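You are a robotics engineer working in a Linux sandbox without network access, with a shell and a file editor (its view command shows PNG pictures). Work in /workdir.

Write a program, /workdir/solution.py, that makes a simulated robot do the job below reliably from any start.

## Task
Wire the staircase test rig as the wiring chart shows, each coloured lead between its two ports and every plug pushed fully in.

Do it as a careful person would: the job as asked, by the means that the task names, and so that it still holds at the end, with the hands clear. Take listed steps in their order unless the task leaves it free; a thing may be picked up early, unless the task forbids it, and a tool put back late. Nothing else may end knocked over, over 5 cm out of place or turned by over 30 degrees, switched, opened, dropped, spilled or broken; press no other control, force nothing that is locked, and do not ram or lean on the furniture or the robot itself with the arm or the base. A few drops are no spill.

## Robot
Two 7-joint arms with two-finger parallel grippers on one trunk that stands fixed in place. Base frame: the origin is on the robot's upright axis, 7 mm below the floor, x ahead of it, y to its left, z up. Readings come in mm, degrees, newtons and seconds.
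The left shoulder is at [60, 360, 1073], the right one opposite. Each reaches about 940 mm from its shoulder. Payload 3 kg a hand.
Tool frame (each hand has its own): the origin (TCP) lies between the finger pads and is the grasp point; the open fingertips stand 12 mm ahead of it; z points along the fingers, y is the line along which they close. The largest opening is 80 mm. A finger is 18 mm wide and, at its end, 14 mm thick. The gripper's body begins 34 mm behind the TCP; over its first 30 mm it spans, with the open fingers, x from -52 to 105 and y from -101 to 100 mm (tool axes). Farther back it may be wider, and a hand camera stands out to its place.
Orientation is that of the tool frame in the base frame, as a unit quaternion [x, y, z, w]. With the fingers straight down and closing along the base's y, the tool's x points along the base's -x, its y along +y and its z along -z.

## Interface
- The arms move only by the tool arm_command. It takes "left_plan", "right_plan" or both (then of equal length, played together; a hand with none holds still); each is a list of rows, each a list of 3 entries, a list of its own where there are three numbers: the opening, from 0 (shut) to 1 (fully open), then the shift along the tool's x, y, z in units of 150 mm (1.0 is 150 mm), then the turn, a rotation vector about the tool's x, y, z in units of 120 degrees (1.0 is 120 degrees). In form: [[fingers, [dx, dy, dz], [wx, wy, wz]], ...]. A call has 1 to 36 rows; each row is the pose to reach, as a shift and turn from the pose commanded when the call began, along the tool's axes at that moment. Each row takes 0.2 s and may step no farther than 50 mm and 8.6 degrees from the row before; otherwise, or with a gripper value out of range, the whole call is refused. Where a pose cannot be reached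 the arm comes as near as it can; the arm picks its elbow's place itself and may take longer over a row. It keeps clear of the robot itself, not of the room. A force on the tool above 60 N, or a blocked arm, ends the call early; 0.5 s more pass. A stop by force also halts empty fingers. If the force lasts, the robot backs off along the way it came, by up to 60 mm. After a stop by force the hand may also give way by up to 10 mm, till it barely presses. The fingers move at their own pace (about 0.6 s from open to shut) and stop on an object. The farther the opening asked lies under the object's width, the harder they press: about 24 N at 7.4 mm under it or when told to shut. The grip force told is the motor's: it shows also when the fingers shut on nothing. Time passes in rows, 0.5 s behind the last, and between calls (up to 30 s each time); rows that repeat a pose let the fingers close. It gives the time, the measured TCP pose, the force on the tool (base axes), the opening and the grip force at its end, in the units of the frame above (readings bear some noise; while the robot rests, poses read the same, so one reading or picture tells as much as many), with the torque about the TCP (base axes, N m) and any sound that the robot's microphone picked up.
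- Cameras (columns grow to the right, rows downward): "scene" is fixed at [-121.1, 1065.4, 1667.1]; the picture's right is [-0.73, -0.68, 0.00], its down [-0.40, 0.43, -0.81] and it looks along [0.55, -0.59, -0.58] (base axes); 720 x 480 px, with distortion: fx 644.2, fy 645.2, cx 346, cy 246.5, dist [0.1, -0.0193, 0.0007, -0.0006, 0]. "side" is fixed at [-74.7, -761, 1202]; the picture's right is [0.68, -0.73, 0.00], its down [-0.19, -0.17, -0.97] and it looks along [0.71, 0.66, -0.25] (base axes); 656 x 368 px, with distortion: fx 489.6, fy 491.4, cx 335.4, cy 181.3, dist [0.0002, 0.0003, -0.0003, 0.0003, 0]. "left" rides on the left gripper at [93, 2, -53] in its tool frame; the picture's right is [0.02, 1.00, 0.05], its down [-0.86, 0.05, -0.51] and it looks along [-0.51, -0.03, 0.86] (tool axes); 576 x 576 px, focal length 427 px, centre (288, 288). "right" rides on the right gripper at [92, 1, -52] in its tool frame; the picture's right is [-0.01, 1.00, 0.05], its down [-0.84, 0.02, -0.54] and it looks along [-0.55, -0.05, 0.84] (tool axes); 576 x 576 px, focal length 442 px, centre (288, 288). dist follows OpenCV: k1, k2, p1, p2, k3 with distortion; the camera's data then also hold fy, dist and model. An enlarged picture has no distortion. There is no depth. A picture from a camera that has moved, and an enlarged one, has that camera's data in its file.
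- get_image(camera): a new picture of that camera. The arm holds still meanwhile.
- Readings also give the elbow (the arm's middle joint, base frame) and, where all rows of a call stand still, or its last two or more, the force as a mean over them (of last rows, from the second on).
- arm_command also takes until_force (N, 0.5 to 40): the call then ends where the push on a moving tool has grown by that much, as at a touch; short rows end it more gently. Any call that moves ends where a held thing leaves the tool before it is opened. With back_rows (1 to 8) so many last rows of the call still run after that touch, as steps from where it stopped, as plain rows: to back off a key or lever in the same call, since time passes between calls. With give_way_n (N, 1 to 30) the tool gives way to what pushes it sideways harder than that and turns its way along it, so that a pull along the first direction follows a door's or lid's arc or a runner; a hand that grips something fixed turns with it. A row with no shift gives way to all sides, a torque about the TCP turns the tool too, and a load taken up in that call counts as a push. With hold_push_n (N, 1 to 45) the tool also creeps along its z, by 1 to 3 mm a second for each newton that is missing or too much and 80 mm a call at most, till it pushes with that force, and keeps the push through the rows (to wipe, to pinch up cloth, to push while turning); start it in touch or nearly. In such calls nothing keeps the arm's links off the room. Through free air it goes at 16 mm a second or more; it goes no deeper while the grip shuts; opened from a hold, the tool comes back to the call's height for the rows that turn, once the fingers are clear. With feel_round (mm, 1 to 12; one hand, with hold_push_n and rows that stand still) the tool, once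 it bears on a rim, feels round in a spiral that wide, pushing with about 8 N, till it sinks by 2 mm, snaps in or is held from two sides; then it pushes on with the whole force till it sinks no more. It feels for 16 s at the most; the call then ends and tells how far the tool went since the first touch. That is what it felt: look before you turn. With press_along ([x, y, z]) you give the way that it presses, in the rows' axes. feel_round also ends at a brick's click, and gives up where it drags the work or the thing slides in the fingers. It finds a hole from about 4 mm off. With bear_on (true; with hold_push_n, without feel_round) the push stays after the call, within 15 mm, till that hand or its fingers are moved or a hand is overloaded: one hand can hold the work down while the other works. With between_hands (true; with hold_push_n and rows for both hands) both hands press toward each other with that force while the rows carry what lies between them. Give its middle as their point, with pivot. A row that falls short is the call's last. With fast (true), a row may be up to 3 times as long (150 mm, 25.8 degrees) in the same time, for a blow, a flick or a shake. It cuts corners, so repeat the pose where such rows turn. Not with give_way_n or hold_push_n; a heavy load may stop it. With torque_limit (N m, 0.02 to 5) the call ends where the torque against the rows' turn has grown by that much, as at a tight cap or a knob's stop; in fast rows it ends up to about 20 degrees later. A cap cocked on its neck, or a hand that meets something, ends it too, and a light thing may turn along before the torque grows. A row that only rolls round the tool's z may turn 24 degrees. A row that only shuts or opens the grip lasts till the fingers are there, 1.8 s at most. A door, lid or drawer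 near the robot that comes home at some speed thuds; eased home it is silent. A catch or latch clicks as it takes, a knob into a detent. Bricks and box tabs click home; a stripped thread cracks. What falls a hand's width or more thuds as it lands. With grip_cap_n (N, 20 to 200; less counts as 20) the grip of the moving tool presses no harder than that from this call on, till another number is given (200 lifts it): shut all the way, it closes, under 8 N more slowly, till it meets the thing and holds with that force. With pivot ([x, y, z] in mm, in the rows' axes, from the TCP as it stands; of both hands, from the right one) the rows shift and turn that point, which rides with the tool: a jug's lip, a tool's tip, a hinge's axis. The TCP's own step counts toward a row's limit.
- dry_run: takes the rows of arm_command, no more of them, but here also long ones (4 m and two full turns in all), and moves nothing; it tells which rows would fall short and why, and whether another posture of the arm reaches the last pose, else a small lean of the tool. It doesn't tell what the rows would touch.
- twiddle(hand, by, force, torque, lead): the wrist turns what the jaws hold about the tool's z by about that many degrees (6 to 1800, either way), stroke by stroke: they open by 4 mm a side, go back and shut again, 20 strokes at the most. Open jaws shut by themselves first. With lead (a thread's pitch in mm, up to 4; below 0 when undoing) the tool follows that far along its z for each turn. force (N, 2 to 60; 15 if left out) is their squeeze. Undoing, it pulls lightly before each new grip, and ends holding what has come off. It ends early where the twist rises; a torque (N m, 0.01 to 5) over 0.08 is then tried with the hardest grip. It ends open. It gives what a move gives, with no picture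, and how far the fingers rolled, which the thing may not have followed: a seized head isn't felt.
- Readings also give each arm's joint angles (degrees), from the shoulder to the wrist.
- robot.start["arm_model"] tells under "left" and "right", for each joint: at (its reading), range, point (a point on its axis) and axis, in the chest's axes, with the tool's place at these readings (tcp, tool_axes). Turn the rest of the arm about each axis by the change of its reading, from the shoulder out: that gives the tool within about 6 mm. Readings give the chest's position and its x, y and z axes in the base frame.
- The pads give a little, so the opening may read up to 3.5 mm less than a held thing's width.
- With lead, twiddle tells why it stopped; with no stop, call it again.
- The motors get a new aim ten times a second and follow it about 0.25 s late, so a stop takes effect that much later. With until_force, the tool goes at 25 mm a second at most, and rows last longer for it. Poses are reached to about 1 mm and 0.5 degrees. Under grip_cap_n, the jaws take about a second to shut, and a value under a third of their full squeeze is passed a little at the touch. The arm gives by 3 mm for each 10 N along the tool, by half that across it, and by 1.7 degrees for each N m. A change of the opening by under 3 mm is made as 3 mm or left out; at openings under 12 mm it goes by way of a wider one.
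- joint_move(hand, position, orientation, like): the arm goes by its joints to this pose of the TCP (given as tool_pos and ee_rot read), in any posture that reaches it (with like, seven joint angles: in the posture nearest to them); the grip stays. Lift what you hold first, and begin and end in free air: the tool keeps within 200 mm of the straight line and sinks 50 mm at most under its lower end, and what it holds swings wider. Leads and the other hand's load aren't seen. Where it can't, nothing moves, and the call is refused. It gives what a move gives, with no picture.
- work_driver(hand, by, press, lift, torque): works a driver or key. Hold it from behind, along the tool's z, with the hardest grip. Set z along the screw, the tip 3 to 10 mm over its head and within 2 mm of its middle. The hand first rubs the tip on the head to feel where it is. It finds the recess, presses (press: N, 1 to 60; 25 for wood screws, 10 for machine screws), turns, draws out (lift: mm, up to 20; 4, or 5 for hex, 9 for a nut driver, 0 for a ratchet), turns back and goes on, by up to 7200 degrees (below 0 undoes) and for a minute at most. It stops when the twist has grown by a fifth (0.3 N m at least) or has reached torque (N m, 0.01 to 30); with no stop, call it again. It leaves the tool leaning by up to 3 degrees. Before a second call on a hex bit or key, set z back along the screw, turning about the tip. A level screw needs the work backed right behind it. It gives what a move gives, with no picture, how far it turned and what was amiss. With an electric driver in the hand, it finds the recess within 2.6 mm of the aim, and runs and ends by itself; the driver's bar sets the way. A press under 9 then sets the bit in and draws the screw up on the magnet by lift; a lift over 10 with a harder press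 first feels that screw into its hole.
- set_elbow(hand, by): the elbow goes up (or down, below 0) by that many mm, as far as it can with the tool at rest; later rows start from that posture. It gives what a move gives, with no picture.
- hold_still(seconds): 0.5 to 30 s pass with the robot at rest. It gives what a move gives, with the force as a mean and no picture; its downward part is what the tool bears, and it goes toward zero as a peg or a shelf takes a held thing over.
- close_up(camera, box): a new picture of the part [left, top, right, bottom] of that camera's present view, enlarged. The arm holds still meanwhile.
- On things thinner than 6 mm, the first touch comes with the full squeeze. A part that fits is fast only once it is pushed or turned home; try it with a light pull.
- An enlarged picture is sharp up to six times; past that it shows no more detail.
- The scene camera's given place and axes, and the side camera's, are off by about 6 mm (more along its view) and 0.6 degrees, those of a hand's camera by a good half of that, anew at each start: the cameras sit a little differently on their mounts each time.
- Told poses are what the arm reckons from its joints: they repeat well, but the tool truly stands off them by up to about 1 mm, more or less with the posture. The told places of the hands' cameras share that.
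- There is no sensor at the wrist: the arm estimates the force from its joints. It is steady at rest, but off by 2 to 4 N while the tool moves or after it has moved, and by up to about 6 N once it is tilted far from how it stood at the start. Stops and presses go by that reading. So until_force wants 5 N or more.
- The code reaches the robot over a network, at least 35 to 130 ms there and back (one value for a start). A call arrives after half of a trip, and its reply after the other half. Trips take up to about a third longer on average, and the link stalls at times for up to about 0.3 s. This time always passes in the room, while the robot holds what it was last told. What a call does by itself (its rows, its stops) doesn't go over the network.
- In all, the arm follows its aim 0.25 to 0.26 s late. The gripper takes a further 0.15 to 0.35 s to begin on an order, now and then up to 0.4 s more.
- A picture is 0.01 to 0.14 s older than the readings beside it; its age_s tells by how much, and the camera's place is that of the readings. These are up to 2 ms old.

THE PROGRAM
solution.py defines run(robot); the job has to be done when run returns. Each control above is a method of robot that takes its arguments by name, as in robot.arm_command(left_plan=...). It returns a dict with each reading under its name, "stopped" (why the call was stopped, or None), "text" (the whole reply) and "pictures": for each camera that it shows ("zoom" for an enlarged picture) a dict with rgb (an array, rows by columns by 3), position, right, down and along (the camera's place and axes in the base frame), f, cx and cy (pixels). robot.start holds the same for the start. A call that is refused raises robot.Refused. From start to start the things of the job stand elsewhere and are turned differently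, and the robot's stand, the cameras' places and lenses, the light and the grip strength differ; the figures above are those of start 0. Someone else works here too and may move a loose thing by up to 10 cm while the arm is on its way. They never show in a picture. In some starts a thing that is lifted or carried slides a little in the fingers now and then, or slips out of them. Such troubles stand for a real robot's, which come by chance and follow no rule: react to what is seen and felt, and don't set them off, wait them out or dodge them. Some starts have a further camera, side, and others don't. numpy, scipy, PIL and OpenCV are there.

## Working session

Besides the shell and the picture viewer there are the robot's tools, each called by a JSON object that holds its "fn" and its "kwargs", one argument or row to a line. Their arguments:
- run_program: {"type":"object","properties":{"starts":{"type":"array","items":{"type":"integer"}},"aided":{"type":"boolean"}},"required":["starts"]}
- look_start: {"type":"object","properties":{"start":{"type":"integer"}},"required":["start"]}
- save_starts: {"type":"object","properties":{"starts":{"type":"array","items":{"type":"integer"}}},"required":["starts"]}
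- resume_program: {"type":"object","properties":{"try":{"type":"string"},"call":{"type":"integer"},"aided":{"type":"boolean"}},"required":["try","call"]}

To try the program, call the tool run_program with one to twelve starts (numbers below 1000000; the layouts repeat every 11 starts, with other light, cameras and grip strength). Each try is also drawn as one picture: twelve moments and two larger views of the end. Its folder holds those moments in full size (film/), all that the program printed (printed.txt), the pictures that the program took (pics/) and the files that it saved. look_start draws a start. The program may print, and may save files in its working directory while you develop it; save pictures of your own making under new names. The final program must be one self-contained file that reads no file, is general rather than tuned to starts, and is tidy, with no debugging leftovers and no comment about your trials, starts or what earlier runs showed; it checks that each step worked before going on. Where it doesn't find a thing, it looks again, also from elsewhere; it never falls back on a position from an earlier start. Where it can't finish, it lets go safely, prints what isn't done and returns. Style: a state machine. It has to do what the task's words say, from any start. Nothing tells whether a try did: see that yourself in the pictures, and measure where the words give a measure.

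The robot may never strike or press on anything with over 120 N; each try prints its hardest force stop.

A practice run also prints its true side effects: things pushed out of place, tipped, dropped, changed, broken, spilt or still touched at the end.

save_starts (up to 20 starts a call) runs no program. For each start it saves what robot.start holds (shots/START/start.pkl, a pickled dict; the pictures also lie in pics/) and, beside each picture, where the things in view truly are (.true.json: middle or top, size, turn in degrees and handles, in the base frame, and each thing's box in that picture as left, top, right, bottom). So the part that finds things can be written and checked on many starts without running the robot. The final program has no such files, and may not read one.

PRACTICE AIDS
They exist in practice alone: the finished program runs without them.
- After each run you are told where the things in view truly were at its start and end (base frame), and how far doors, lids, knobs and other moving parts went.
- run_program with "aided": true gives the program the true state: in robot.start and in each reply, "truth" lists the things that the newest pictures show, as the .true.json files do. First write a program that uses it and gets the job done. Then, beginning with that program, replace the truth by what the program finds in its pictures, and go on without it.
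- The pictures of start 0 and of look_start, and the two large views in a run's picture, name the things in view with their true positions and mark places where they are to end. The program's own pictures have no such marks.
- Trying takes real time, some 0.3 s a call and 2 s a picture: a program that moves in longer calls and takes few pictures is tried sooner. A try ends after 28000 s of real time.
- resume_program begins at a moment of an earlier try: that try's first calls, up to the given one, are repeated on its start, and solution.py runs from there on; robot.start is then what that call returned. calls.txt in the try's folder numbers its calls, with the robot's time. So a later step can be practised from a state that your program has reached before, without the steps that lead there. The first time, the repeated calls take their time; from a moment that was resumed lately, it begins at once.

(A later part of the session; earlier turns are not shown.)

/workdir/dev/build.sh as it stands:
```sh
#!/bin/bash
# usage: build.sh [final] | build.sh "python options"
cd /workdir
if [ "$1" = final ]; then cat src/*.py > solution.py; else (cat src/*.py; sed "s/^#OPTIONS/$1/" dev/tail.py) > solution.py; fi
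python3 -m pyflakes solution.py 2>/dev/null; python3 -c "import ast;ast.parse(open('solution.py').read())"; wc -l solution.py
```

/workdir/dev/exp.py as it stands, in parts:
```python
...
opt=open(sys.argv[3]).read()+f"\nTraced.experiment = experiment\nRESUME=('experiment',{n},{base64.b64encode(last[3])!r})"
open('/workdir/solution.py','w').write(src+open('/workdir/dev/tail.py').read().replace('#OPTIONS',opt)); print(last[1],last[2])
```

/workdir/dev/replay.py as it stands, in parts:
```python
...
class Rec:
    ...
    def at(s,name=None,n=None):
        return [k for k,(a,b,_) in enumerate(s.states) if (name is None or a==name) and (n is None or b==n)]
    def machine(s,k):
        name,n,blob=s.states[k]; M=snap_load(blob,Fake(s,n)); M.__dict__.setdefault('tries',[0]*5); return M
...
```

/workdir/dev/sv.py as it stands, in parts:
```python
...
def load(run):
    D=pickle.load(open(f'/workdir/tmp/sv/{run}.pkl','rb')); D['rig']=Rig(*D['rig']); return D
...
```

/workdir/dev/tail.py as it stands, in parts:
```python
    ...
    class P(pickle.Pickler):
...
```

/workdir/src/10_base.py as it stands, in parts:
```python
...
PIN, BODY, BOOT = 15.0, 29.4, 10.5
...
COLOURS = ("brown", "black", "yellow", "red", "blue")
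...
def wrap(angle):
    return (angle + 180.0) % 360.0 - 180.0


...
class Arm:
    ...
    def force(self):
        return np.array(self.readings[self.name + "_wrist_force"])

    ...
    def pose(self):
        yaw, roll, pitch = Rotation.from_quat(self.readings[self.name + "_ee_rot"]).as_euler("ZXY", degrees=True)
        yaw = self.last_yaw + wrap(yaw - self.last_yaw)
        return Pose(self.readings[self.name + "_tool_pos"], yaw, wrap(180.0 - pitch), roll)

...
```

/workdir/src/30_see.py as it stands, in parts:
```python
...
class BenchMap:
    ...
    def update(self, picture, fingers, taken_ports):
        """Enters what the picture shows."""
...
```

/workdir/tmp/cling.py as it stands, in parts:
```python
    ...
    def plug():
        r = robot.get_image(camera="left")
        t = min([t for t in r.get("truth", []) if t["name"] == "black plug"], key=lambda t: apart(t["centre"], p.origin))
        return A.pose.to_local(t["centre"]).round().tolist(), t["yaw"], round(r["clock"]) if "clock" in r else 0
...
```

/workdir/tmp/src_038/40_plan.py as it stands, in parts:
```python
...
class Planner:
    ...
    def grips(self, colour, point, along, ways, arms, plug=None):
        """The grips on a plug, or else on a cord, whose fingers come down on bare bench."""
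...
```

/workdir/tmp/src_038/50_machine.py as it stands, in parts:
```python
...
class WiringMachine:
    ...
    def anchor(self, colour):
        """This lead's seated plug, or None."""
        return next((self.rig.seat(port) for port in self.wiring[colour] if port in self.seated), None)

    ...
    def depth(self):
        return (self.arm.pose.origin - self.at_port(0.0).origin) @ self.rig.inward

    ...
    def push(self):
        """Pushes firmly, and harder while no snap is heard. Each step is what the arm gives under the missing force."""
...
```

View /workdir/tmp/m.png

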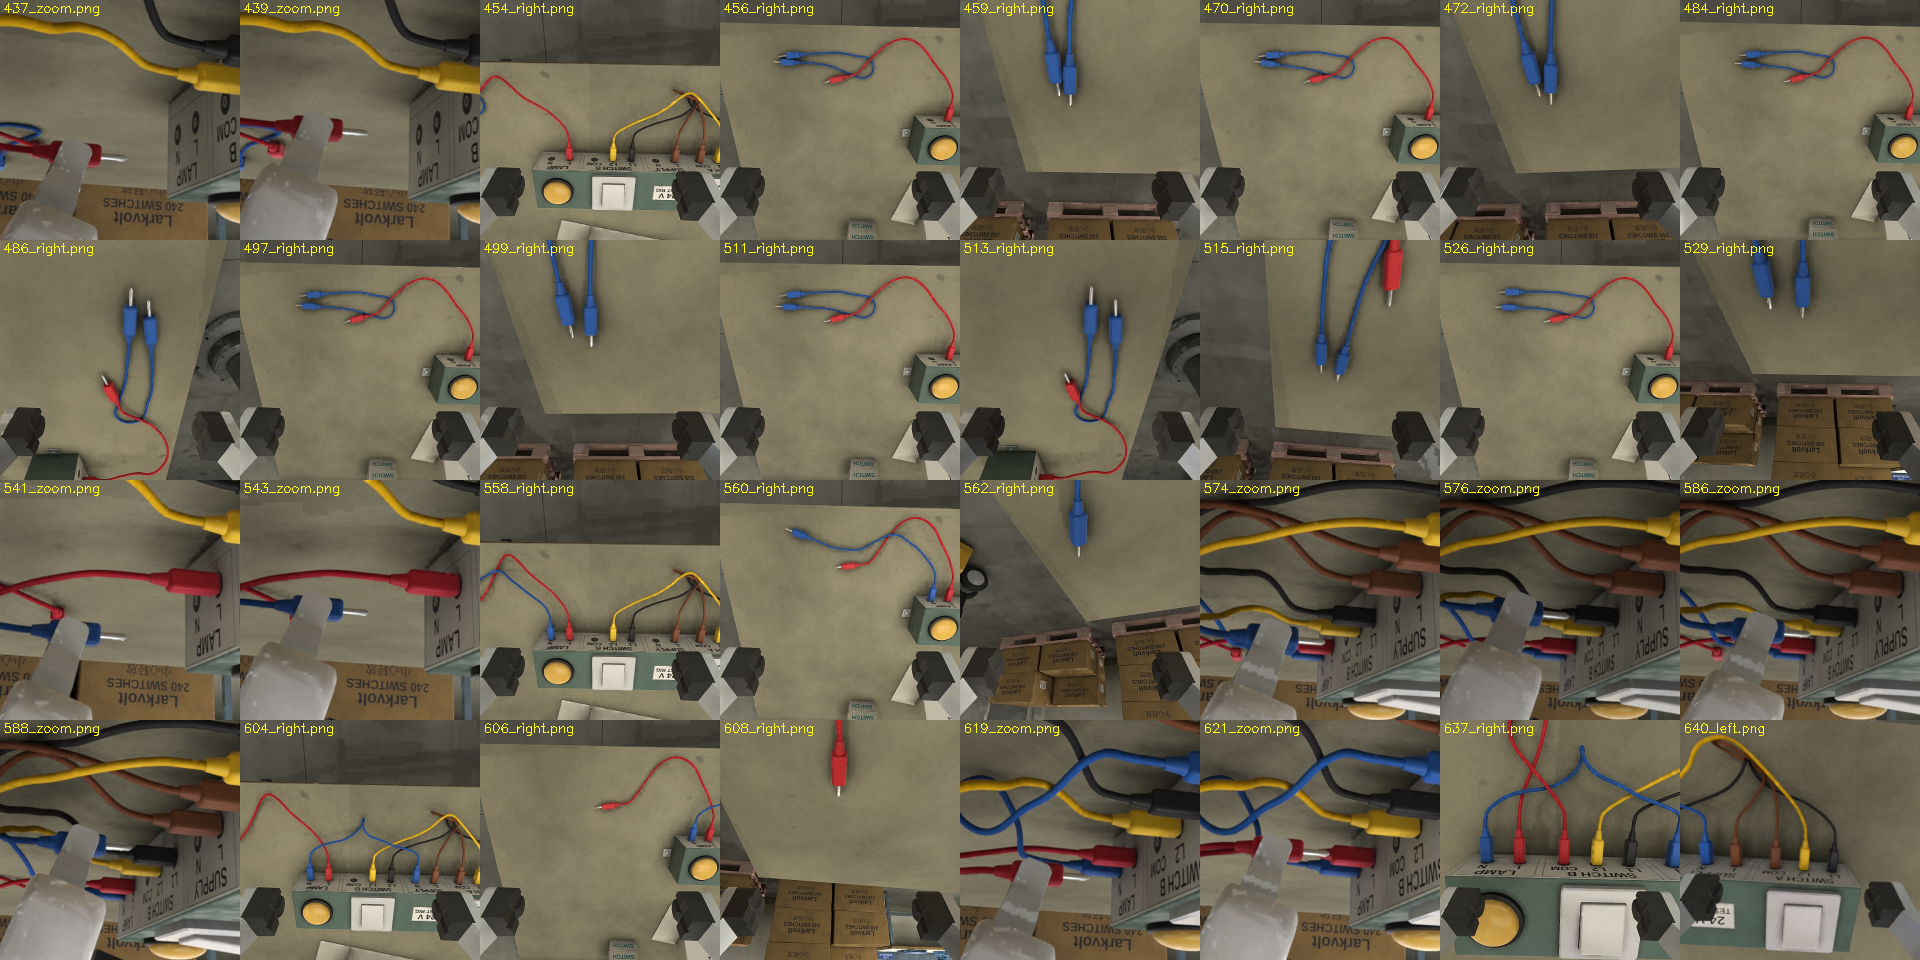

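```bash
cd /workdir && cat > solution.py <<'E'
def run(robot):
    print(robot.start["text"][:1500])
E
cat > tmp/t32.py <<'E'
exec(open('/workdir/dev/replay.py').read())
import multiprocessing as mp
def one(run):
    R=Rec(run); out=[]
    for k in R.at('push')+R.at('pull_out'):
        M=R.machine(k); a=M.arm; seq=[(M.depth(),-a.force@a.rig.inward,False,None)]
        for i in range(R.states[k][1],R.states[k+1][1]):
            r=R.calls[i][2]; a.readings.update(r); seq.append((M.depth(),-a.force@a.rig.inward,'snap' in str(r.get('heard')),r['stopped']))
        out.append((run,R.states[k][0],R.states[k][1],M.port,a.name,a.opening,seq))
    return out
runs=sorted(r for r in os.listdir('/workdir/runs') if r[:3] in('024','029','036','037','039'))
with mp.Pool(2) as P: O=sum(P.map(one,runs,1),[])
pickle.dump(O,open('/workdir/tmp/push.pkl','wb')); print(len(O))
for run,st,n,port,h,op,seq in O:
    if st=='pull_out' or any(s[3] for s in seq) or not any(s[2] for s in seq) or max(s[1] for s in seq)>47:
        print(run,st,n,port,h[0],op,' '.join(f"{d:.1f}/{f:.0f}{'*' if s else ''}{'!'+x[:90] if x else ''}" for d,f,s,x in seq))
E
python3 tmp/t32.py
```

```text
505
024_start61 push 260 6 l 80.1 3.8/1 8.1/30 9.1/45 9.6/48 9.6/50 9.7/10 9.6/3 10.5/1 10.9/2 10.9/2 10.4/1
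024_start61 push 274 6 l 79.7 8.0/1 8.1/39 8.2/51 8.0/12 8.4/3 8.4/1 8.0/1 7.9/1 8.0/2
024_start61 push 286 6 l 79.7 9.1/0 9.3/39 9.4/47 9.4/55 9.3/12 9.3/4 9.7/2 10.1/2 10.2/2 9.7/-0
024_start61 push 299 6 l 80.1 9.0/-0 9.2/38 9.3/51 9.2/12 9.1/2 10.6/0 10.2/0 10.2/0 9.9/1
024_start61 push 479 6 r 79.6 8.2/-0 8.6/35 8.7/49 8.6/12 8.6/6 8.6/-1 10.1/-1 10.1/-0 10.2/-1
024_start61 push 492 6 r 80.1 8.6/-1 9.1/38 9.1/49 8.9/12 8.9/3 8.8/-0 10.3/0 10.3/0 9.8/0
024_start61 push 505 6 r 80.1 8.4/0 8.8/40 8.8/49 8.8/53 8.7/12 8.7/4 10.2/1 9.8/0 9.8/0 10.0/0
024_start61 push 519 6 r 79.7 8.3/-1 8.7/39 8.8/50 8.7/13 8.6/4 8.5/0 9.6/1 9.6/1 9.5/-0
037_start105 push 266 6 l 10.9 6.7/8 9.9/33 12.2/40 13.2/49 14.5/49*
```

{"fn": "resume_program", "kwargs": {
  "try": "038_start14302",
  "call": 530
}}

```text
start 14302: the program ran to its end; ended at 1142 s after 0 calls; force stops 1, the hardest at 124 N; side effects: sr blue b is still touched; picture: runs/040_start14302/film.png
truly, at the start (base frame, mm): brown test lead middle [666.0, 186.0, 742.0]; brown plug middle [764.0, 132.0, 746.0], turned -130.0 degrees; brown plug middle [735.0, 99.0, 746.0], turned -130.0 degrees; black test lead middle [707.0, 365.0, 742.0]; black plug middle [815.0, 337.0, 746.0], turned -116.0 degrees; black plug middle [796.0, 298.0, 746.0], turned -116.0 degrees; yellow test lead middle [803.0, 214.0, 742.0]; yellow plug middle [911.0, 185.0, 746.0], turned -117.0 degrees; yellow plug middle [891.0, 145.0, 746.0], turned -117.0 degrees; red test lead middle [776.0, -513.0, 748.0]; red plug middle [875.0, -464.0, 746.0], turned -75.0 degrees; red plug middle [887.0, -507.0, 746.0], turned -75.0 degrees; blue test lead middle [701.0, -462.0, 742.0]; blue plug middle [797.0,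 -519.0, 746.0], turned -132.0 degrees; blue plug middle [768.0, -552.0, 746.0], turned -132.0 degrees; right test rig rocker middle [751.0, -230.0, 819.0], turned to -6.0 degrees (shut -6.0, open 6.0)
truly, at the end (base frame, mm): brown test lead middle [616.0, -65.0, 759.0]; brown plug middle [707.0, -95.0, 768.0], turned -97.0 degrees; brown plug middle [713.0, -43.0, 768.0], turned -97.0 degrees; black test lead middle [632.0, -66.0, 760.0]; black plug middle [696.0, -184.0, 768.0], turned -97.0 degrees; black plug middle [723.0, 33.0, 768.0], turned -96.0 degrees; yellow test lead middle [618.0, -98.0, 773.0]; yellow plug middle [692.0, -223.0, 768.0], turned -97.0 degrees; yellow plug middle [718.0, -5.0, 768.0], turned -96.0 degrees; red test lead middle [564.0, -392.0, 759.0]; red plug middle [596.0, -537.0, 746.0], turned 2.0 degrees; red plug middle [681.0, -313.0, 768.0], turned -97.0 degrees; blue test lead middle [613.0, -233.0, 765.0]; blue plug middle [676.0, -351.0, 768.0], turned -97.0 degrees; blue plug middle [699.0, -132.0, 769.0], turned 107.0 degrees; right test rig rocker middle [751.0, -230.0, 819.0], turned to -6.0 degrees (shut -6.0, open 6.0)
truly, parts that move: right test rig rocker turns from -6 (shut) to 6 (open) degrees: -6 at the start, -6 to -6 on the way, -6 at the end; left test rig rocker turns from -6 (shut) to 6 (open) degrees: -6 at the start, -6 to -6 on the way, -6 at the end
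clock: 1142.3
left_tool_pos: [645.1, 137.2, 846.9]
left_ee_rot: [0.664, 0.721, -0.132, 0.145]
left_wrist_force: [-0.2, -0.1, -0.2]
left_wrist_torque: [-0.11, 0.08, 0.17]
left_opening: 79.8
left_gripper_force: 0.1
left_joint angles: [132.8, -67.9, -111.0, 112.2, -60.7, 44.0, -36.9]
left_elbow: [322.9, 531.0, 1165.1]
right_tool_pos: [693.2, -132.6, 775.2]
right_ee_rot: [0.063, 0.986, -0.01, 0.153]
right_wrist_force: [-0.1, -3.4, 4.0]
right_wrist_torque: [-0.03, 0.01, -0.1]
right_opening: 11.5
right_gripper_force: 64.4
right_joint angles: [19.2, 43.1, -0.6, 106.8, -28.0, 15.9, 52.2]
right_elbow: [321.0, -269.9, 1247.0]
right joints allow a turn about the tool's z of: [120.0, -280.0]
chest position: [0.0, 0.1, 1073.2]
chest axes: [[1.0, 0.0, 0.0], [0.0, 1.0, -0.0001], [0.0, 0.0001, 1.0]]
stops so far: 1, the hardest at 124 N
stopped in row 5 (right hand): the force on the tool passed its limit at 124 N (the readings are from after the stop); the commanded pose is now the measured one
```

```bash
cd /workdir && cat > tmp/probe.py <<'E'
import numpy as np
from scipy.spatial.transform import Rotation
INW=np.array([np.cos(np.radians(-6.9)),np.sin(np.radians(-6.9)),0]); AX=np.array([INW,np.cross([0,0,1],INW),[0,0,1]])
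def run(robot):
    r=robot.start; p0=np.array([693.2,-132.6,775.2])
    def show(tag,r): print(tag,(AX@(r['right_tool_pos']-p0)).round(1),'F',(AX@r['right_wrist_force']).round(0),'T',(AX@r['right_wrist_torque']).round(2),r['right_opening'],r.get('heard') or '',(r.get('stopped') or '')[:90])
    def go(r,d,step,**k):
        R=Rotation.from_quat(r['right_ee_rot']).as_matrix(); n=int(np.ceil(abs(d)/step))
        return robot.arm_command(right_plan=[[0,(R.T@INW*d*(i+1)/n/150).tolist(),[0,0,0]] for i in range(n)],**k)
    show('start',r)
    #BODY
E
python3 - <<'E'
s=open('/workdir/tmp/probe.py').read().replace('#BODY','''for i in range(3):
        d=(53+INW@r['right_wrist_force'])/4
        r=go(r,d,1.5); show(round(d,1),r)
        if r['stopped']: break''')
open('/workdir/solution.py','w').write(s)
import pickle,numpy as np
O=pickle.load(open('/workdir/tmp/push.pkl','rb'))
for run,st,n,port,h,op,seq in O[-40:]:
    print(run,st,n,port,h[0],op,' '.join(f"{d:.1f}/{f:.0f}{'*' if s else ''}{'!'+x[:90] if x else ''}" for d,f,s,x in seq))
E
```

```text
037_start112 push 63 0 l 11.6 4.8/-0 11.0/21 14.8/33* 14.9/37
037_start112 push 115 5 r 11.6 7.1/5 15.2/18* 15.3/32 15.3/37
037_start112 push 167 2 l 11.6 5.9/-3 10.9/25 15.0/35*
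037_start112 push 199 3 r 11.6 7.4/6 15.0/17* 15.1/33 15.1/37
037_start112 push 250 1 l 11.6 4.0/0 10.9/24 14.9/34*
037_start112 push 300 6 r 11.6 7.4/5 14.9/18* 15.0/30 15.1/38
037_start112 push 369 8 r 11.6 7.4/7 13.8/19* 15.2/29 15.2/36
037_start112 push 400 7 r 11.6 7.0/1 11.3/28 13.9/41*
037_start112 push 477 9 r 11.6 7.6/5 15.0/20* 15.1/34
037_start112 push 508 4 r 11.6 7.8/4 15.4/18* 15.4/33 15.5/37
037_start113 push 62 0 l 11.7 7.4/6 14.4/20* 14.5/34
037_start113 push 93 5 l 11.9 6.7/7 14.0/19* 14.3/32 14.5/36
037_start113 push 143 2 l 11.7 8.3/5 14.4/23* 14.5/31 14.6/37
037_start113 push 174 3 l 11.7 5.0/0 10.0/22 14.4/31* 14.4/36
037_start113 push 245 1 l 11.7 7.6/8 14.5/18* 14.6/34
037_start113 push 276 6 l 11.7 6.7/7 14.4/19* 14.5/34 14.5/38
037_start113 push 327 8 r 11.7 6.7/6 14.5/18* 14.8/34
037_start113 push 358 7 r 11.5 6.8/6 14.6/19* 14.7/33 14.8/36
037_start113 push 408 9 r 11.5 7.6/2 14.4/23* 14.6/31 14.7/38
037_start113 push 440 4 r 11.7 7.0/6 14.3/22* 14.5/34 14.5/36
039_start11008 push 65 1 l 11.5 7.9/5 14.8/21* 18.2/24
039_start11008 push 118 6 r 11.9 8.4/5 14.6/22* 17.3/24 20.4/26
039_start11008 push 183 2 l 11.5 7.5/4 14.5/19* 18.7/20
039_start11008 push 215 3 r 11.5 7.8/5 14.3/20* 16.9/24 20.0/27
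039_start11008 push 266 0 l 11.5 7.6/2 14.3/23* 16.7/25 20.0/24
039_start11008 push 298 5 l 11.5 8.1/3 14.7/24* 18.8/22
039_start11008 push 329 9 r 11.5 7.7/5 14.2/24* 16.5/24 19.7/25
039_start11008 push 361 4 r 11.5 7.8/5 14.4/21* 18.5/22
039_start11008 push 409 8 r 11.5 8.1/4 14.6/23* 17.6/23 22.6/24
039_start11008 push 446 7 r 11.5 7.1/4 14.5/20* 18.5/20
039_start14302 push 63 0 l 11.5 4.2/1 10.5/22 14.7/32* 14.8/38
039_start14302 push 118 5 r 11.5 4.0/0 10.7/19 15.0/31* 15.3/36
039_start14302 push 170 2 l 11.5 4.1/1 9.5/25 13.8/32* 14.8/36
039_start14302 push 203 3 r 11.5 5.1/-2 10.8/20 15.2/35*
039_start14302 push 253 1 l 11.5 4.0/1 10.3/24 14.3/34*
039_start14302 push 304 6 r 11.5 4.0/-1 10.1/22 13.5/32* 14.9/32 15.0/36
039_start14302 push 388 8 r 11.5 5.8/7 11.9/23 15.3/40*
039_start14302 push 427 7 r 11.5 4.7/-0 10.7/21 14.9/31* 15.4/38
039_start14302 push 503 9 r 11.5 4.1/-3 9.5/24 14.5/30* 15.0/37
039_start14302 push 535 4 r 11.5 4.9/-0 10.8/22 13.7/34 15.8/44*
```

{"fn": "resume_program", "kwargs": {
  "try": "038_start14302",
  "call": 528
}}

```text
start 14302: the program ran to its end; ended at 1144 s after 3 calls; force stops 0; side effects: sr blue b is still touched; picture: runs/041_start14302/film.png
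truly, at the start (base frame, mm): brown test lead middle [666.0, 186.0, 742.0]; brown plug middle [764.0, 132.0, 746.0], turned -130.0 degrees; brown plug middle [735.0, 99.0, 746.0], turned -130.0 degrees; black test lead middle [707.0, 365.0, 742.0]; black plug middle [815.0, 337.0, 746.0], turned -116.0 degrees; black plug middle [796.0, 298.0, 746.0], turned -116.0 degrees; yellow test lead middle [803.0, 214.0, 742.0]; yellow plug middle [911.0, 185.0, 746.0], turned -117.0 degrees; yellow plug middle [891.0, 145.0, 746.0], turned -117.0 degrees; red test lead middle [776.0, -513.0, 748.0]; red plug middle [875.0, -464.0, 746.0], turned -75.0 degrees; red plug middle [887.0, -507.0, 746.0], turned -75.0 degrees; blue test lead middle [701.0, -462.0, 742.0]; blue plug middle [797.0, -519.0, 746.0], turned -132.0 degrees; blue plug middle [768.0, -552.0, 746.0], turned -132.0 degrees; right test rig rocker middle [751.0, -230.0, 819.0], turned to -6.0 degrees (shut -6.0, open 6.0)
truly, at the end (base frame, mm): brown test lead middle [616.0, -65.0, 759.0]; brown plug middle [707.0, -95.0, 768.0], turned -97.0 degrees; brown plug middle [713.0, -43.0, 768.0], turned -97.0 degrees; black test lead middle [632.0, -66.0, 760.0]; black plug middle [696.0, -184.0, 768.0], turned -97.0 degrees; black plug middle [723.0, 33.0, 768.0], turned -96.0 degrees; yellow test lead middle [618.0, -98.0, 773.0]; yellow plug middle [692.0, -223.0, 768.0], turned -97.0 degrees; yellow plug middle [718.0, -5.0, 768.0], turned -96.0 degrees; red test lead middle [564.0, -392.0, 759.0]; red plug middle [596.0, -537.0, 746.0], turned 2.0 degrees; red plug middle [681.0, -313.0, 768.0], turned -97.0 degrees; blue test lead middle [614.0, -233.0, 765.0]; blue plug middle [676.0, -351.0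, 768.0], turned -97.0 degrees; blue plug middle [702.0, -133.0, 769.0], turned -152.0 degrees; right test rig rocker middle [751.0, -230.0, 819.0], turned to -6.0 degrees (shut -6.0, open 6.0)
truly, parts that move: right test rig rocker turns from -6 (shut) to 6 (open) degrees: -6 at the start, -6 to -6 on the way, -6 at the end; left test rig rocker turns from -6 (shut) to 6 (open) degrees: -6 at the start, -6 to -6 on the way, -6 at the end
start [-7.7  0.3 -1.3] F [ 0. -1. -2.] T [-0.23  0.    0.21] 14.6  stopped in row 12 (right hand): the force on the tool changed by as much as was asked; the
13.4 [-2.6  0.5 -1.6] F [-22.  -3.   7.] T [-0.35 -0.05  0.06] 14.6  
7.7 [ 2.5  0.3 -0.7] F [-29.  -6.   8.] T [-0.21  0.18 -0.11] 11.5 snap 
6.1 [ 3.6  0.2 -0.7] F [-46. -11.  13.] T [-0.25 -0.09 -0.04] 11.5
```

```bash
cd /workdir && dev/build.sh final; cat > tmp/t33.py <<'E'
exec(open('/workdir/dev/replay.py').read())
import multiprocessing as mp
def one(run):
    R=Rec(run); out=[]
    for k in R.at('grip'):
        M=R.machine(k)
        if not M.job.plug: continue
        h=M.arm.name; seq=[]
        for j in range(k,min(k+12,len(R.states)-1)):
            if R.states[j][0] in('survey','release','check_seat','recover'): break
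            ops=[c[2][h+'_opening'] for c in R.calls[R.states[j][1]:R.states[j+1][1]] if isinstance(c[2],dict) and h+'_opening' in c[2]]
            seq.append((R.states[j][0],ops))
        out.append((run,R.states[k][1],COLOURS[M.job.colour],bool(M.anchor(M.job.colour)),bool(M.job.route),M.job.pose.tilt,round(wrap(M.job.pose.yaw-M.job.plug.bearing)),round(M.rig.scale,3),seq))
    return out
runs=sorted(r for r in os.listdir('/workdir/runs') if r[:3] in('012','013','024','029','036','037','039'))
with mp.Pool(2) as P: O=sum(P.map(one,runs,1),[])
pickle.dump(O,open('/workdir/tmp/grips.pkl','wb')); print(len(O))
w=np.array([o[-1][0][1][-1]/o[-2] for o in O]); print(np.histogram(w,np.arange(10,16,0.25)))
for o in O:
    if o[-1][0][1][-1]/o[-2]>12.5: print(*o[:-1],' '.join(f"{s}{sorted(set(v),key=v.index)[:4]}" for s,v in o[-1]))
E
python3 tmp/t33.py
```

```text
1665 solution.py
778
(array([  0,   0,   0,   0,  41, 243, 260, 229,   2,   1,   0,   0,   0,   0,   0,   0,   0,   0,   0,   0,   0,   0,   0]), array([10.  , 10.25, 10.5 , 10.75, 11.  , 11.25, 11.5 , 11.75, 12.  , 12.25, 12.5 , 12.75, 13.  , 13.25, 13.5 , 13.75, 14.  , 14.25, 14.5 , 14.75, 15.  , 15.25, 15.5 , 15.75]))
029_start78 188 yellow True True 0 0 1.006 grip[26.2, 16.1] drag[16.1, 15.7, 36.0, 0.0]
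```

```bash
cd /workdir && cat > tmp/peek.py <<'E'
def run(robot):
    print([l for l in robot.start["text"].split("\n") if any(k in l for k in ("stop", "tool_pos", "opening", "wrist_force", "heard"))])
E
cp tmp/peek.py solution.py; cat dev/exp.py dev/resume.py
```

```text
# usage: exp.py run n script.py : solution.py that loads the machine of the last state begun at or before call n and runs experiment(M)
import sys,pickle,base64,glob
run,n=sys.argv[1],int(sys.argv[2]); last=None
with open(f'/workdir/runs/{run}/record.pkl','rb') as f:
    while True:
        try: it=pickle.load(f)
        except Exception: break
        if it[0]=='state' and it[2]<=n: last=it
src=''.join(open(f).read() for f in sorted(glob.glob('/workdir/src/*.py')))
opt=open(sys.argv[3]).read()+f"\nTraced.experiment = experiment\nRESUME=('experiment',{n},{base64.b64encode(last[3])!r})"
open('/workdir/solution.py','w').write(src+open('/workdir/dev/tail.py').read().replace('#OPTIONS',opt)); print(last[1],last[2])
# usage: resume.py run n [options] : builds a dev solution.py that goes on from the state that began after call n
import sys,pickle,base64,glob
run,n=sys.argv[1],int(sys.argv[2]); last=None
with open(f'/workdir/runs/{run}/record.pkl','rb') as f:
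    while True:
        try: it=pickle.load(f)
        except Exception: break
        if it[0]=='state' and it[2]==n and (last is None): last=it
src=''.join(open(f).read() for f in sorted(glob.glob('/workdir/src/*.py')))
opt=(sys.argv[3]+'; ' if len(sys.argv)>3 else '')+f"RESUME=({last[1]!r},{n},{base64.b64encode(last[3])!r})"
open('/workdir/solution.py','w').write(src+open('/workdir/dev/tail.py').read().replace('#OPTIONS',opt)); print(last[1],n)
```

{"fn": "resume_program", "kwargs": {
  "try": "038_start11008",
  "call": 240
}}

```text
start 11008: the program ran to its end; ended at 509 s after 0 calls; force stops 0; side effects: none; picture: runs/042_start11008/film.png
truly, at the start (base frame, mm): brown test lead middle [797.0, 155.0, 736.0]; brown plug middle [904.0, 176.0, 739.0], turned -85.0 degrees; brown plug middle [908.0, 132.0, 739.0], turned -85.0 degrees; black test lead middle [817.0, 218.0, 736.0]; black plug middle [919.0, 262.0, 739.0], turned -78.0 degrees; black plug middle [928.0, 219.0, 739.0], turned -78.0 degrees; yellow test lead middle [703.0, 284.0, 736.0]; yellow plug middle [808.0, 319.0, 739.0], turned -83.0 degrees; yellow plug middle [813.0, 275.0, 739.0], turned -83.0 degrees; red test lead middle [778.0, -448.0, 736.0]; red plug middle [855.0, -370.0, 739.0], turned -57.0 degrees; red plug middle [881.0, -406.0, 739.0], turned -55.0 degrees; blue test lead middle [705.0, -494.0, 747.0]; blue plug middle [806.0, -531.0, 739.0], turned 141.0 degrees; blue plug middle [780.0, -575.0, 739.0], turned -55.0 degrees; right test rig rocker middle [758.0, -168.0, 809.0], turned to -6.0 degrees (shut -6.0, open 6.0)
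truly, at the end (base frame, mm): brown test lead middle [605.0, 0.0, 747.0]; black test lead middle [813.0, 234.0, 736.0]; black plug middle [919.0, 262.0, 739.0], turned -78.0 degrees; black plug middle [923.0, 218.0, 739.0], turned -86.0 degrees; yellow test lead middle [623.0, -55.0, 753.0]; yellow plug middle [700.0, -165.0, 761.0], turned -93.0 degrees; yellow plug middle [709.0, 45.0, 761.0], turned -92.0 degrees; red test lead middle [778.0, -448.0, 736.0]; red plug middle [855.0, -370.0, 739.0], turned -57.0 degrees; red plug middle [881.0, -406.0, 739.0], turned -55.0 degrees; blue test lead middle [705.0, -494.0, 747.0]; blue plug middle [806.0, -531.0, 739.0], turned 141.0 degrees; blue plug middle [780.0, -575.0, 739.0], turned -55.0 degrees; left test rig rocker middle [767.0, 43.0, 809.0], turned to -6.0 degrees (shut -6.0, open 6.0); right test rig rocker middle [758.0, -168.0, 809.0], turned to -6.0 degrees (shut -6.0, open 6.0); wiring chart middle [1069.0, -59.0, 890.0], turned -100.0 degrees
truly, parts that move: right test rig rocker turns from -6 (shut) to 6 (open) degrees: -6 at the start, -6 to -6 on the way, -6 at the end; left test rig rocker turns from -6 (shut) to 6 (open) degrees: -6 at the start, -6 to -6 on the way, -6 at the end
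[]
```

{"fn": "resume_program", "kwargs": {
  "try": "038_start11008",
  "call": 378
}}

```text
start 11008: the program ran to its end; ended at 828 s after 0 calls; force stops 1, the hardest at 60 N; side effects: none; picture: runs/043_start11008/film.png
truly, at the start (base frame, mm): brown test lead middle [797.0, 155.0, 736.0]; brown plug middle [904.0, 176.0, 739.0], turned -85.0 degrees; brown plug middle [908.0, 132.0, 739.0], turned -85.0 degrees; black test lead middle [817.0, 218.0, 736.0]; black plug middle [919.0, 262.0, 739.0], turned -78.0 degrees; black plug middle [928.0, 219.0, 739.0], turned -78.0 degrees; yellow test lead middle [703.0, 284.0, 736.0]; yellow plug middle [808.0, 319.0, 739.0], turned -83.0 degrees; yellow plug middle [813.0, 275.0, 739.0], turned -83.0 degrees; red test lead middle [778.0, -448.0, 736.0]; red plug middle [855.0, -370.0, 739.0], turned -57.0 degrees; red plug middle [881.0, -406.0, 739.0], turned -55.0 degrees; blue test lead middle [705.0, -494.0, 747.0]; blue plug middle [806.0, -531.0, 739.0], turned 141.0 degrees; blue plug middle [780.0, -575.0, 739.0], turned -55.0 degrees; right test rig rocker middle [758.0, -168.0, 809.0], turned to -6.0 degrees (shut -6.0, open 6.0)
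truly, at the end (base frame, mm): brown test lead middle [604.0, -6.0, 746.0]; brown plug middle [705.0, -41.0, 761.0], turned -93.0 degrees; brown plug middle [707.0, 8.0, 761.0], turned -92.0 degrees; black test lead middle [619.0, -18.0, 758.0]; black plug middle [702.0, -128.0, 761.0], turned -93.0 degrees; black plug middle [711.0, 82.0, 761.0], turned -92.0 degrees; yellow test lead middle [623.0, -55.0, 753.0]; yellow plug middle [700.0, -165.0, 761.0], turned -93.0 degrees; yellow plug middle [709.0, 45.0, 761.0], turned -92.0 degrees; red test lead middle [778.0, -448.0, 736.0]; red plug middle [855.0, -370.0, 739.0], turned -57.0 degrees; red plug middle [881.0, -406.0, 739.0], turned -55.0 degrees; blue test lead middle [623.0, -176.0, 754.0]; blue plug middle [695.0, -288.0, 761.0], turned -81.0 degrees; blue plug middle [704.0, -78.0, 761.0], turned -93.0 degrees; right test rig rocker middle [758.0, -168.0, 809.0], turned to -6.0 degrees (shut -6.0, open 6.0)
truly, parts that move: right test rig rocker turns from -6 (shut) to 6 (open) degrees: -6 at the start, -6 to -6 on the way, -6 at the end; left test rig rocker turns from -6 (shut) to 6 (open) degrees: -6 at the start, -6 to -6 on the way, -6 at the end
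['left_tool_pos: [450.4, 471.0, 1049.3]', 'left_wrist_force: [1.5, -0.4, -1.1]', 'left_opening: 79.9', 'right_tool_pos: [562.5, -178.9, 1029.6]', 'right_wrist_force: [1.8, 0.6, -0.1]', 'right_opening: 79.9', 'stops so far: 1, the hardest at 60 N']
```

{"fn": "resume_program", "kwargs": {
  "try": "038_start11008",
  "call": 337
}}

```text
start 11008: the program ran to its end; ended at 735 s after 0 calls; force stops 1, the hardest at 60 N; side effects: sr blue a is still touched; picture: runs/044_start11008/film.png
truly, at the start (base frame, mm): brown test lead middle [797.0, 155.0, 736.0]; brown plug middle [904.0, 176.0, 739.0], turned -85.0 degrees; brown plug middle [908.0, 132.0, 739.0], turned -85.0 degrees; black test lead middle [817.0, 218.0, 736.0]; black plug middle [919.0, 262.0, 739.0], turned -78.0 degrees; black plug middle [928.0, 219.0, 739.0], turned -78.0 degrees; yellow test lead middle [703.0, 284.0, 736.0]; yellow plug middle [808.0, 319.0, 739.0], turned -83.0 degrees; yellow plug middle [813.0, 275.0, 739.0], turned -83.0 degrees; red test lead middle [778.0, -448.0, 736.0]; red plug middle [855.0, -370.0, 739.0], turned -57.0 degrees; red plug middle [881.0, -406.0, 739.0], turned -55.0 degrees; blue test lead middle [705.0, -494.0, 747.0]; blue plug middle [806.0, -531.0, 739.0], turned 141.0 degrees; blue plug middle [780.0, -575.0, 739.0], turned -55.0 degrees; right test rig rocker middle [758.0, -168.0, 809.0], turned to -6.0 degrees (shut -6.0, open 6.0)
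truly, at the end (base frame, mm): brown test lead middle [604.0, -6.0, 746.0]; brown plug middle [705.0, -41.0, 761.0], turned -93.0 degrees; brown plug middle [707.0, 8.0, 761.0], turned -92.0 degrees; black test lead middle [619.0, -18.0, 760.0]; black plug middle [702.0, -128.0, 761.0], turned -93.0 degrees; black plug middle [711.0, 82.0, 761.0], turned -92.0 degrees; yellow test lead middle [623.0, -55.0, 753.0]; yellow plug middle [700.0, -165.0, 761.0], turned -93.0 degrees; yellow plug middle [709.0, 45.0, 761.0], turned -92.0 degrees; red test lead middle [778.0, -448.0, 736.0]; red plug middle [855.0, -370.0, 739.0], turned -57.0 degrees; red plug middle [881.0, -406.0, 739.0], turned -55.0 degrees; blue test lead middle [641.0, -391.0, 743.0]; blue plug middle [695.0, -289.0, 761.0], turned -92.0 degrees; blue plug middle [748.0, -518.0, 741.0], turned -134.0 degrees; right test rig rocker middle [758.0, -168.0, 809.0], turned to -6.0 degrees (shut -6.0, open 6.0)
truly, parts that move: right test rig rocker turns from -6 (shut) to 6 (open) degrees: -6 at the start, -6 to -6 on the way, -6 at the end; left test rig rocker turns from -6 (shut) to 6 (open) degrees: -6 at the start, -6 to -6 on the way, -6 at the end
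['left_tool_pos: [615.6, -36.5, 853.3]', 'left_wrist_force: [0.5, 0.2, 0.0]', 'left_opening: 79.9', 'right_tool_pos: [689.1, -288.1, 767.5]', 'right_wrist_force: [-23.1, 2.5, 4.0]', 'right_opening: 11.5', 'stops so far: 1, the hardest at 60 N']
```

{"fn": "resume_program", "kwargs": {
  "try": "038_start11008",
  "call": 294
}}

```text
start 11008: the program ran to its end; ended at 623 s after 0 calls; force stops 1, the hardest at 60 N; side effects: sr black a is still touched; picture: runs/045_start11008/film.png
truly, at the start (base frame, mm): brown test lead middle [797.0, 155.0, 736.0]; brown plug middle [904.0, 176.0, 739.0], turned -85.0 degrees; brown plug middle [908.0, 132.0, 739.0], turned -85.0 degrees; black test lead middle [817.0, 218.0, 736.0]; black plug middle [919.0, 262.0, 739.0], turned -78.0 degrees; black plug middle [928.0, 219.0, 739.0], turned -78.0 degrees; yellow test lead middle [703.0, 284.0, 736.0]; yellow plug middle [808.0, 319.0, 739.0], turned -83.0 degrees; yellow plug middle [813.0, 275.0, 739.0], turned -83.0 degrees; red test lead middle [778.0, -448.0, 736.0]; red plug middle [855.0, -370.0, 739.0], turned -57.0 degrees; red plug middle [881.0, -406.0, 739.0], turned -55.0 degrees; blue test lead middle [705.0, -494.0, 747.0]; blue plug middle [806.0, -531.0, 739.0], turned 141.0 degrees; blue plug middle [780.0, -575.0, 739.0], turned -55.0 degrees; right test rig rocker middle [758.0, -168.0, 809.0], turned to -6.0 degrees (shut -6.0, open 6.0)
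truly, at the end (base frame, mm): brown test lead middle [605.0, 0.0, 747.0]; brown plug middle [705.0, -41.0, 761.0], turned -92.0 degrees; brown plug middle [707.0, 8.0, 761.0], turned -92.0 degrees; black test lead middle [674.0, 184.0, 741.0]; black plug middle [817.0, 252.0, 739.0], turned -72.0 degrees; black plug middle [711.0, 82.0, 761.0], turned -92.0 degrees; yellow test lead middle [623.0, -55.0, 753.0]; yellow plug middle [700.0, -165.0, 761.0], turned -93.0 degrees; yellow plug middle [709.0, 45.0, 761.0], turned -92.0 degrees; red test lead middle [778.0, -448.0, 736.0]; red plug middle [855.0, -370.0, 739.0], turned -57.0 degrees; red plug middle [881.0, -406.0, 739.0], turned -55.0 degrees; blue test lead middle [705.0, -494.0, 747.0]; blue plug middle [806.0, -531.0, 739.0], turned 141.0 degrees; blue plug middle [780.0, -575.0, 739.0], turned -55.0 degrees; left test rig rocker middle [767.0, 43.0, 809.0], turned to -6.0 degrees (shut -6.0, open 6.0)
truly, parts that move: right test rig rocker turns from -6 (shut) to 6 (open) degrees: -6 at the start, -6 to -6 on the way, -6 at the end; left test rig rocker turns from -6 (shut) to 6 (open) degrees: -6 at the start, -6 to -6 on the way, -6 at the end
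['left_tool_pos: [810.8, 248.4, 748.2]', 'left_wrist_force: [1.6, -1.1, -0.1]', 'left_opening: 11.5', 'right_tool_pos: [449.9, -469.1, 1050.5]', 'right_wrist_force: [0.6, 0.4, 0.2]', 'right_opening: 79.9', 'stops so far: 1, the hardest at 60 N']
```

{"fn": "resume_program", "kwargs": {
  "try": "038_start11008",
  "call": 246
}}

```text
start 11008: the program ran to its end; ended at 521 s after 0 calls; force stops 0; side effects: sr black is still touched; picture: runs/046_start11008/film.png
truly, at the start (base frame, mm): brown test lead middle [797.0, 155.0, 736.0]; brown plug middle [904.0, 176.0, 739.0], turned -85.0 degrees; brown plug middle [908.0, 132.0, 739.0], turned -85.0 degrees; black test lead middle [817.0, 218.0, 736.0]; black plug middle [919.0, 262.0, 739.0], turned -78.0 degrees; black plug middle [928.0, 219.0, 739.0], turned -78.0 degrees; yellow test lead middle [703.0, 284.0, 736.0]; yellow plug middle [808.0, 319.0, 739.0], turned -83.0 degrees; yellow plug middle [813.0, 275.0, 739.0], turned -83.0 degrees; red test lead middle [778.0, -448.0, 736.0]; red plug middle [855.0, -370.0, 739.0], turned -57.0 degrees; red plug middle [881.0, -406.0, 739.0], turned -55.0 degrees; blue test lead middle [705.0, -494.0, 747.0]; blue plug middle [806.0, -531.0, 739.0], turned 141.0 degrees; blue plug middle [780.0, -575.0, 739.0], turned -55.0 degrees; right test rig rocker middle [758.0, -168.0, 809.0], turned to -6.0 degrees (shut -6.0, open 6.0)
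truly, at the end (base frame, mm): brown test lead middle [605.0, 0.0, 747.0]; brown plug middle [705.0, -41.0, 761.0], turned -92.0 degrees; brown plug middle [707.0, 8.0, 761.0], turned -92.0 degrees; black test lead middle [809.0, 238.0, 736.0]; black plug middle [915.0, 261.0, 739.0], turned -93.0 degrees; black plug middle [920.0, 218.0, 739.0], turned -87.0 degrees; yellow test lead middle [623.0, -55.0, 753.0]; yellow plug middle [700.0, -165.0, 761.0], turned -93.0 degrees; yellow plug middle [709.0, 45.0, 761.0], turned -92.0 degrees; red test lead middle [778.0, -448.0, 736.0]; red plug middle [855.0, -370.0, 739.0], turned -57.0 degrees; red plug middle [881.0, -406.0, 739.0], turned -55.0 degrees; blue test lead middle [705.0, -494.0, 747.0]; blue plug middle [806.0, -531.0, 739.0], turned 141.0 degrees; blue plug middle [780.0, -575.0, 739.0], turned -55.0 degrees; left test rig rocker middle [767.0, 43.0, 809.0], turned to -6.0 degrees (shut -6.0, open 6.0)
truly, parts that move: right test rig rocker turns from -6 (shut) to 6 (open) degrees: -6 at the start, -6 to -6 on the way, -6 at the end; left test rig rocker turns from -6 (shut) to 6 (open) degrees: -6 at the start, -6 to -6 on the way, -6 at the end
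['left_tool_pos: [737.9, 238.5, 745.9]', 'left_wrist_force: [0.5, 0.1, -0.1]', 'left_opening: 3.2', 'right_tool_pos: [450.2, -470.9, 1049.5]', 'right_wrist_force: [1.0, 1.3, 0.4]', 'right_opening: 79.9']
```

{"fn": "resume_program", "kwargs": {
  "try": "038_start11008",
  "call": 275
}}

```text
start 11008: the program ran to its end; ended at 588 s after 0 calls; force stops 0; side effects: sr black b is still touched; picture: runs/047_start11008/film.png
truly, at the start (base frame, mm): brown test lead middle [797.0, 155.0, 736.0]; brown plug middle [904.0, 176.0, 739.0], turned -85.0 degrees; brown plug middle [908.0, 132.0, 739.0], turned -85.0 degrees; black test lead middle [817.0, 218.0, 736.0]; black plug middle [919.0, 262.0, 739.0], turned -78.0 degrees; black plug middle [928.0, 219.0, 739.0], turned -78.0 degrees; yellow test lead middle [703.0, 284.0, 736.0]; yellow plug middle [808.0, 319.0, 739.0], turned -83.0 degrees; yellow plug middle [813.0, 275.0, 739.0], turned -83.0 degrees; red test lead middle [778.0, -448.0, 736.0]; red plug middle [855.0, -370.0, 739.0], turned -57.0 degrees; red plug middle [881.0, -406.0, 739.0], turned -55.0 degrees; blue test lead middle [705.0, -494.0, 747.0]; blue plug middle [806.0, -531.0, 739.0], turned 141.0 degrees; blue plug middle [780.0, -575.0, 739.0], turned -55.0 degrees; right test rig rocker middle [758.0, -168.0, 809.0], turned to -6.0 degrees (shut -6.0, open 6.0)
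truly, at the end (base frame, mm): brown test lead middle [605.0, 0.0, 747.0]; brown plug middle [705.0, -41.0, 761.0], turned -92.0 degrees; brown plug middle [707.0, 8.0, 761.0], turned -92.0 degrees; black test lead middle [675.0, 183.0, 741.0]; black plug middle [818.0, 252.0, 739.0], turned -70.0 degrees; black plug middle [711.0, 82.0, 761.0], turned -92.0 degrees; yellow test lead middle [623.0, -55.0, 753.0]; yellow plug middle [700.0, -165.0, 761.0], turned -93.0 degrees; yellow plug middle [709.0, 45.0, 761.0], turned -92.0 degrees; red test lead middle [778.0, -448.0, 736.0]; red plug middle [855.0, -370.0, 739.0], turned -57.0 degrees; red plug middle [881.0, -406.0, 739.0], turned -55.0 degrees; blue test lead middle [705.0, -494.0, 747.0]; blue plug middle [806.0, -531.0, 739.0], turned 141.0 degrees; blue plug middle [780.0, -575.0, 739.0], turned -55.0 degrees; left test rig rocker middle [767.0, 43.0, 809.0], turned to -6.0 degrees (shut -6.0, open 6.0)
truly, parts that move: right test rig rocker turns from -6 (shut) to 6 (open) degrees: -6 at the start, -6 to -6 on the way, -6 at the end; left test rig rocker turns from -6 (shut) to 6 (open) degrees: -6 at the start, -6 to -6 on the way, -6 at the end
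['left_tool_pos: [704.3, 81.3, 769.8]', 'left_wrist_force: [-19.1, 3.0, 3.4]', 'left_opening: 11.5', 'right_tool_pos: [602.3, -168.6, 848.6]', 'right_wrist_force: [1.1, 2.0, -0.1]', 'right_opening: 79.9', 'heard: snap']
```

{"fn": "resume_program", "kwargs": {
  "try": "038_start11008",
  "call": 277
}}

```text
start 11008: the program ran to its end; ended at 591 s after 0 calls; force stops 1, the hardest at 60 N; side effects: sr black b is still touched; picture: runs/048_start11008/film.png
truly, at the start (base frame, mm): brown test lead middle [797.0, 155.0, 736.0]; brown plug middle [904.0, 176.0, 739.0], turned -85.0 degrees; brown plug middle [908.0, 132.0, 739.0], turned -85.0 degrees; black test lead middle [817.0, 218.0, 736.0]; black plug middle [919.0, 262.0, 739.0], turned -78.0 degrees; black plug middle [928.0, 219.0, 739.0], turned -78.0 degrees; yellow test lead middle [703.0, 284.0, 736.0]; yellow plug middle [808.0, 319.0, 739.0], turned -83.0 degrees; yellow plug middle [813.0, 275.0, 739.0], turned -83.0 degrees; red test lead middle [778.0, -448.0, 736.0]; red plug middle [855.0, -370.0, 739.0], turned -57.0 degrees; red plug middle [881.0, -406.0, 739.0], turned -55.0 degrees; blue test lead middle [705.0, -494.0, 747.0]; blue plug middle [806.0, -531.0, 739.0], turned 141.0 degrees; blue plug middle [780.0, -575.0, 739.0], turned -55.0 degrees; right test rig rocker middle [758.0, -168.0, 809.0], turned to -6.0 degrees (shut -6.0, open 6.0)
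truly, at the end (base frame, mm): brown test lead middle [605.0, 0.0, 747.0]; brown plug middle [705.0, -41.0, 761.0], turned -92.0 degrees; brown plug middle [707.0, 8.0, 761.0], turned -92.0 degrees; black test lead middle [675.0, 183.0, 741.0]; black plug middle [818.0, 252.0, 739.0], turned -70.0 degrees; black plug middle [711.0, 82.0, 761.0], turned -92.0 degrees; yellow test lead middle [623.0, -55.0, 753.0]; yellow plug middle [700.0, -165.0, 761.0], turned -93.0 degrees; yellow plug middle [709.0, 45.0, 761.0], turned -92.0 degrees; red test lead middle [778.0, -448.0, 736.0]; red plug middle [855.0, -370.0, 739.0], turned -57.0 degrees; red plug middle [881.0, -406.0, 739.0], turned -55.0 degrees; blue test lead middle [705.0, -494.0, 747.0]; blue plug middle [806.0, -531.0, 739.0], turned 141.0 degrees; blue plug middle [780.0, -575.0, 739.0], turned -55.0 degrees; left test rig rocker middle [767.0, 43.0, 809.0], turned to -6.0 degrees (shut -6.0, open 6.0)
truly, parts that move: right test rig rocker turns from -6 (shut) to 6 (open) degrees: -6 at the start, -6 to -6 on the way, -6 at the end; left test rig rocker turns from -6 (shut) to 6 (open) degrees: -6 at the start, -6 to -6 on the way, -6 at the end
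['left_tool_pos: [710.2, 80.9, 768.8]', 'left_wrist_force: [0.0, -0.3, -2.0]', 'left_opening: 11.5', 'right_tool_pos: [602.8, -168.7, 848.2]', 'right_wrist_force: [0.8, 2.9, -1.1]', 'right_opening: 79.9', 'stops so far: 1, the hardest at 60 N', 'stopped in row 3 (left hand): the force on the tool passed its limit at 60 N (the readings are from after the stop); the commanded pose is now the measured one']
```

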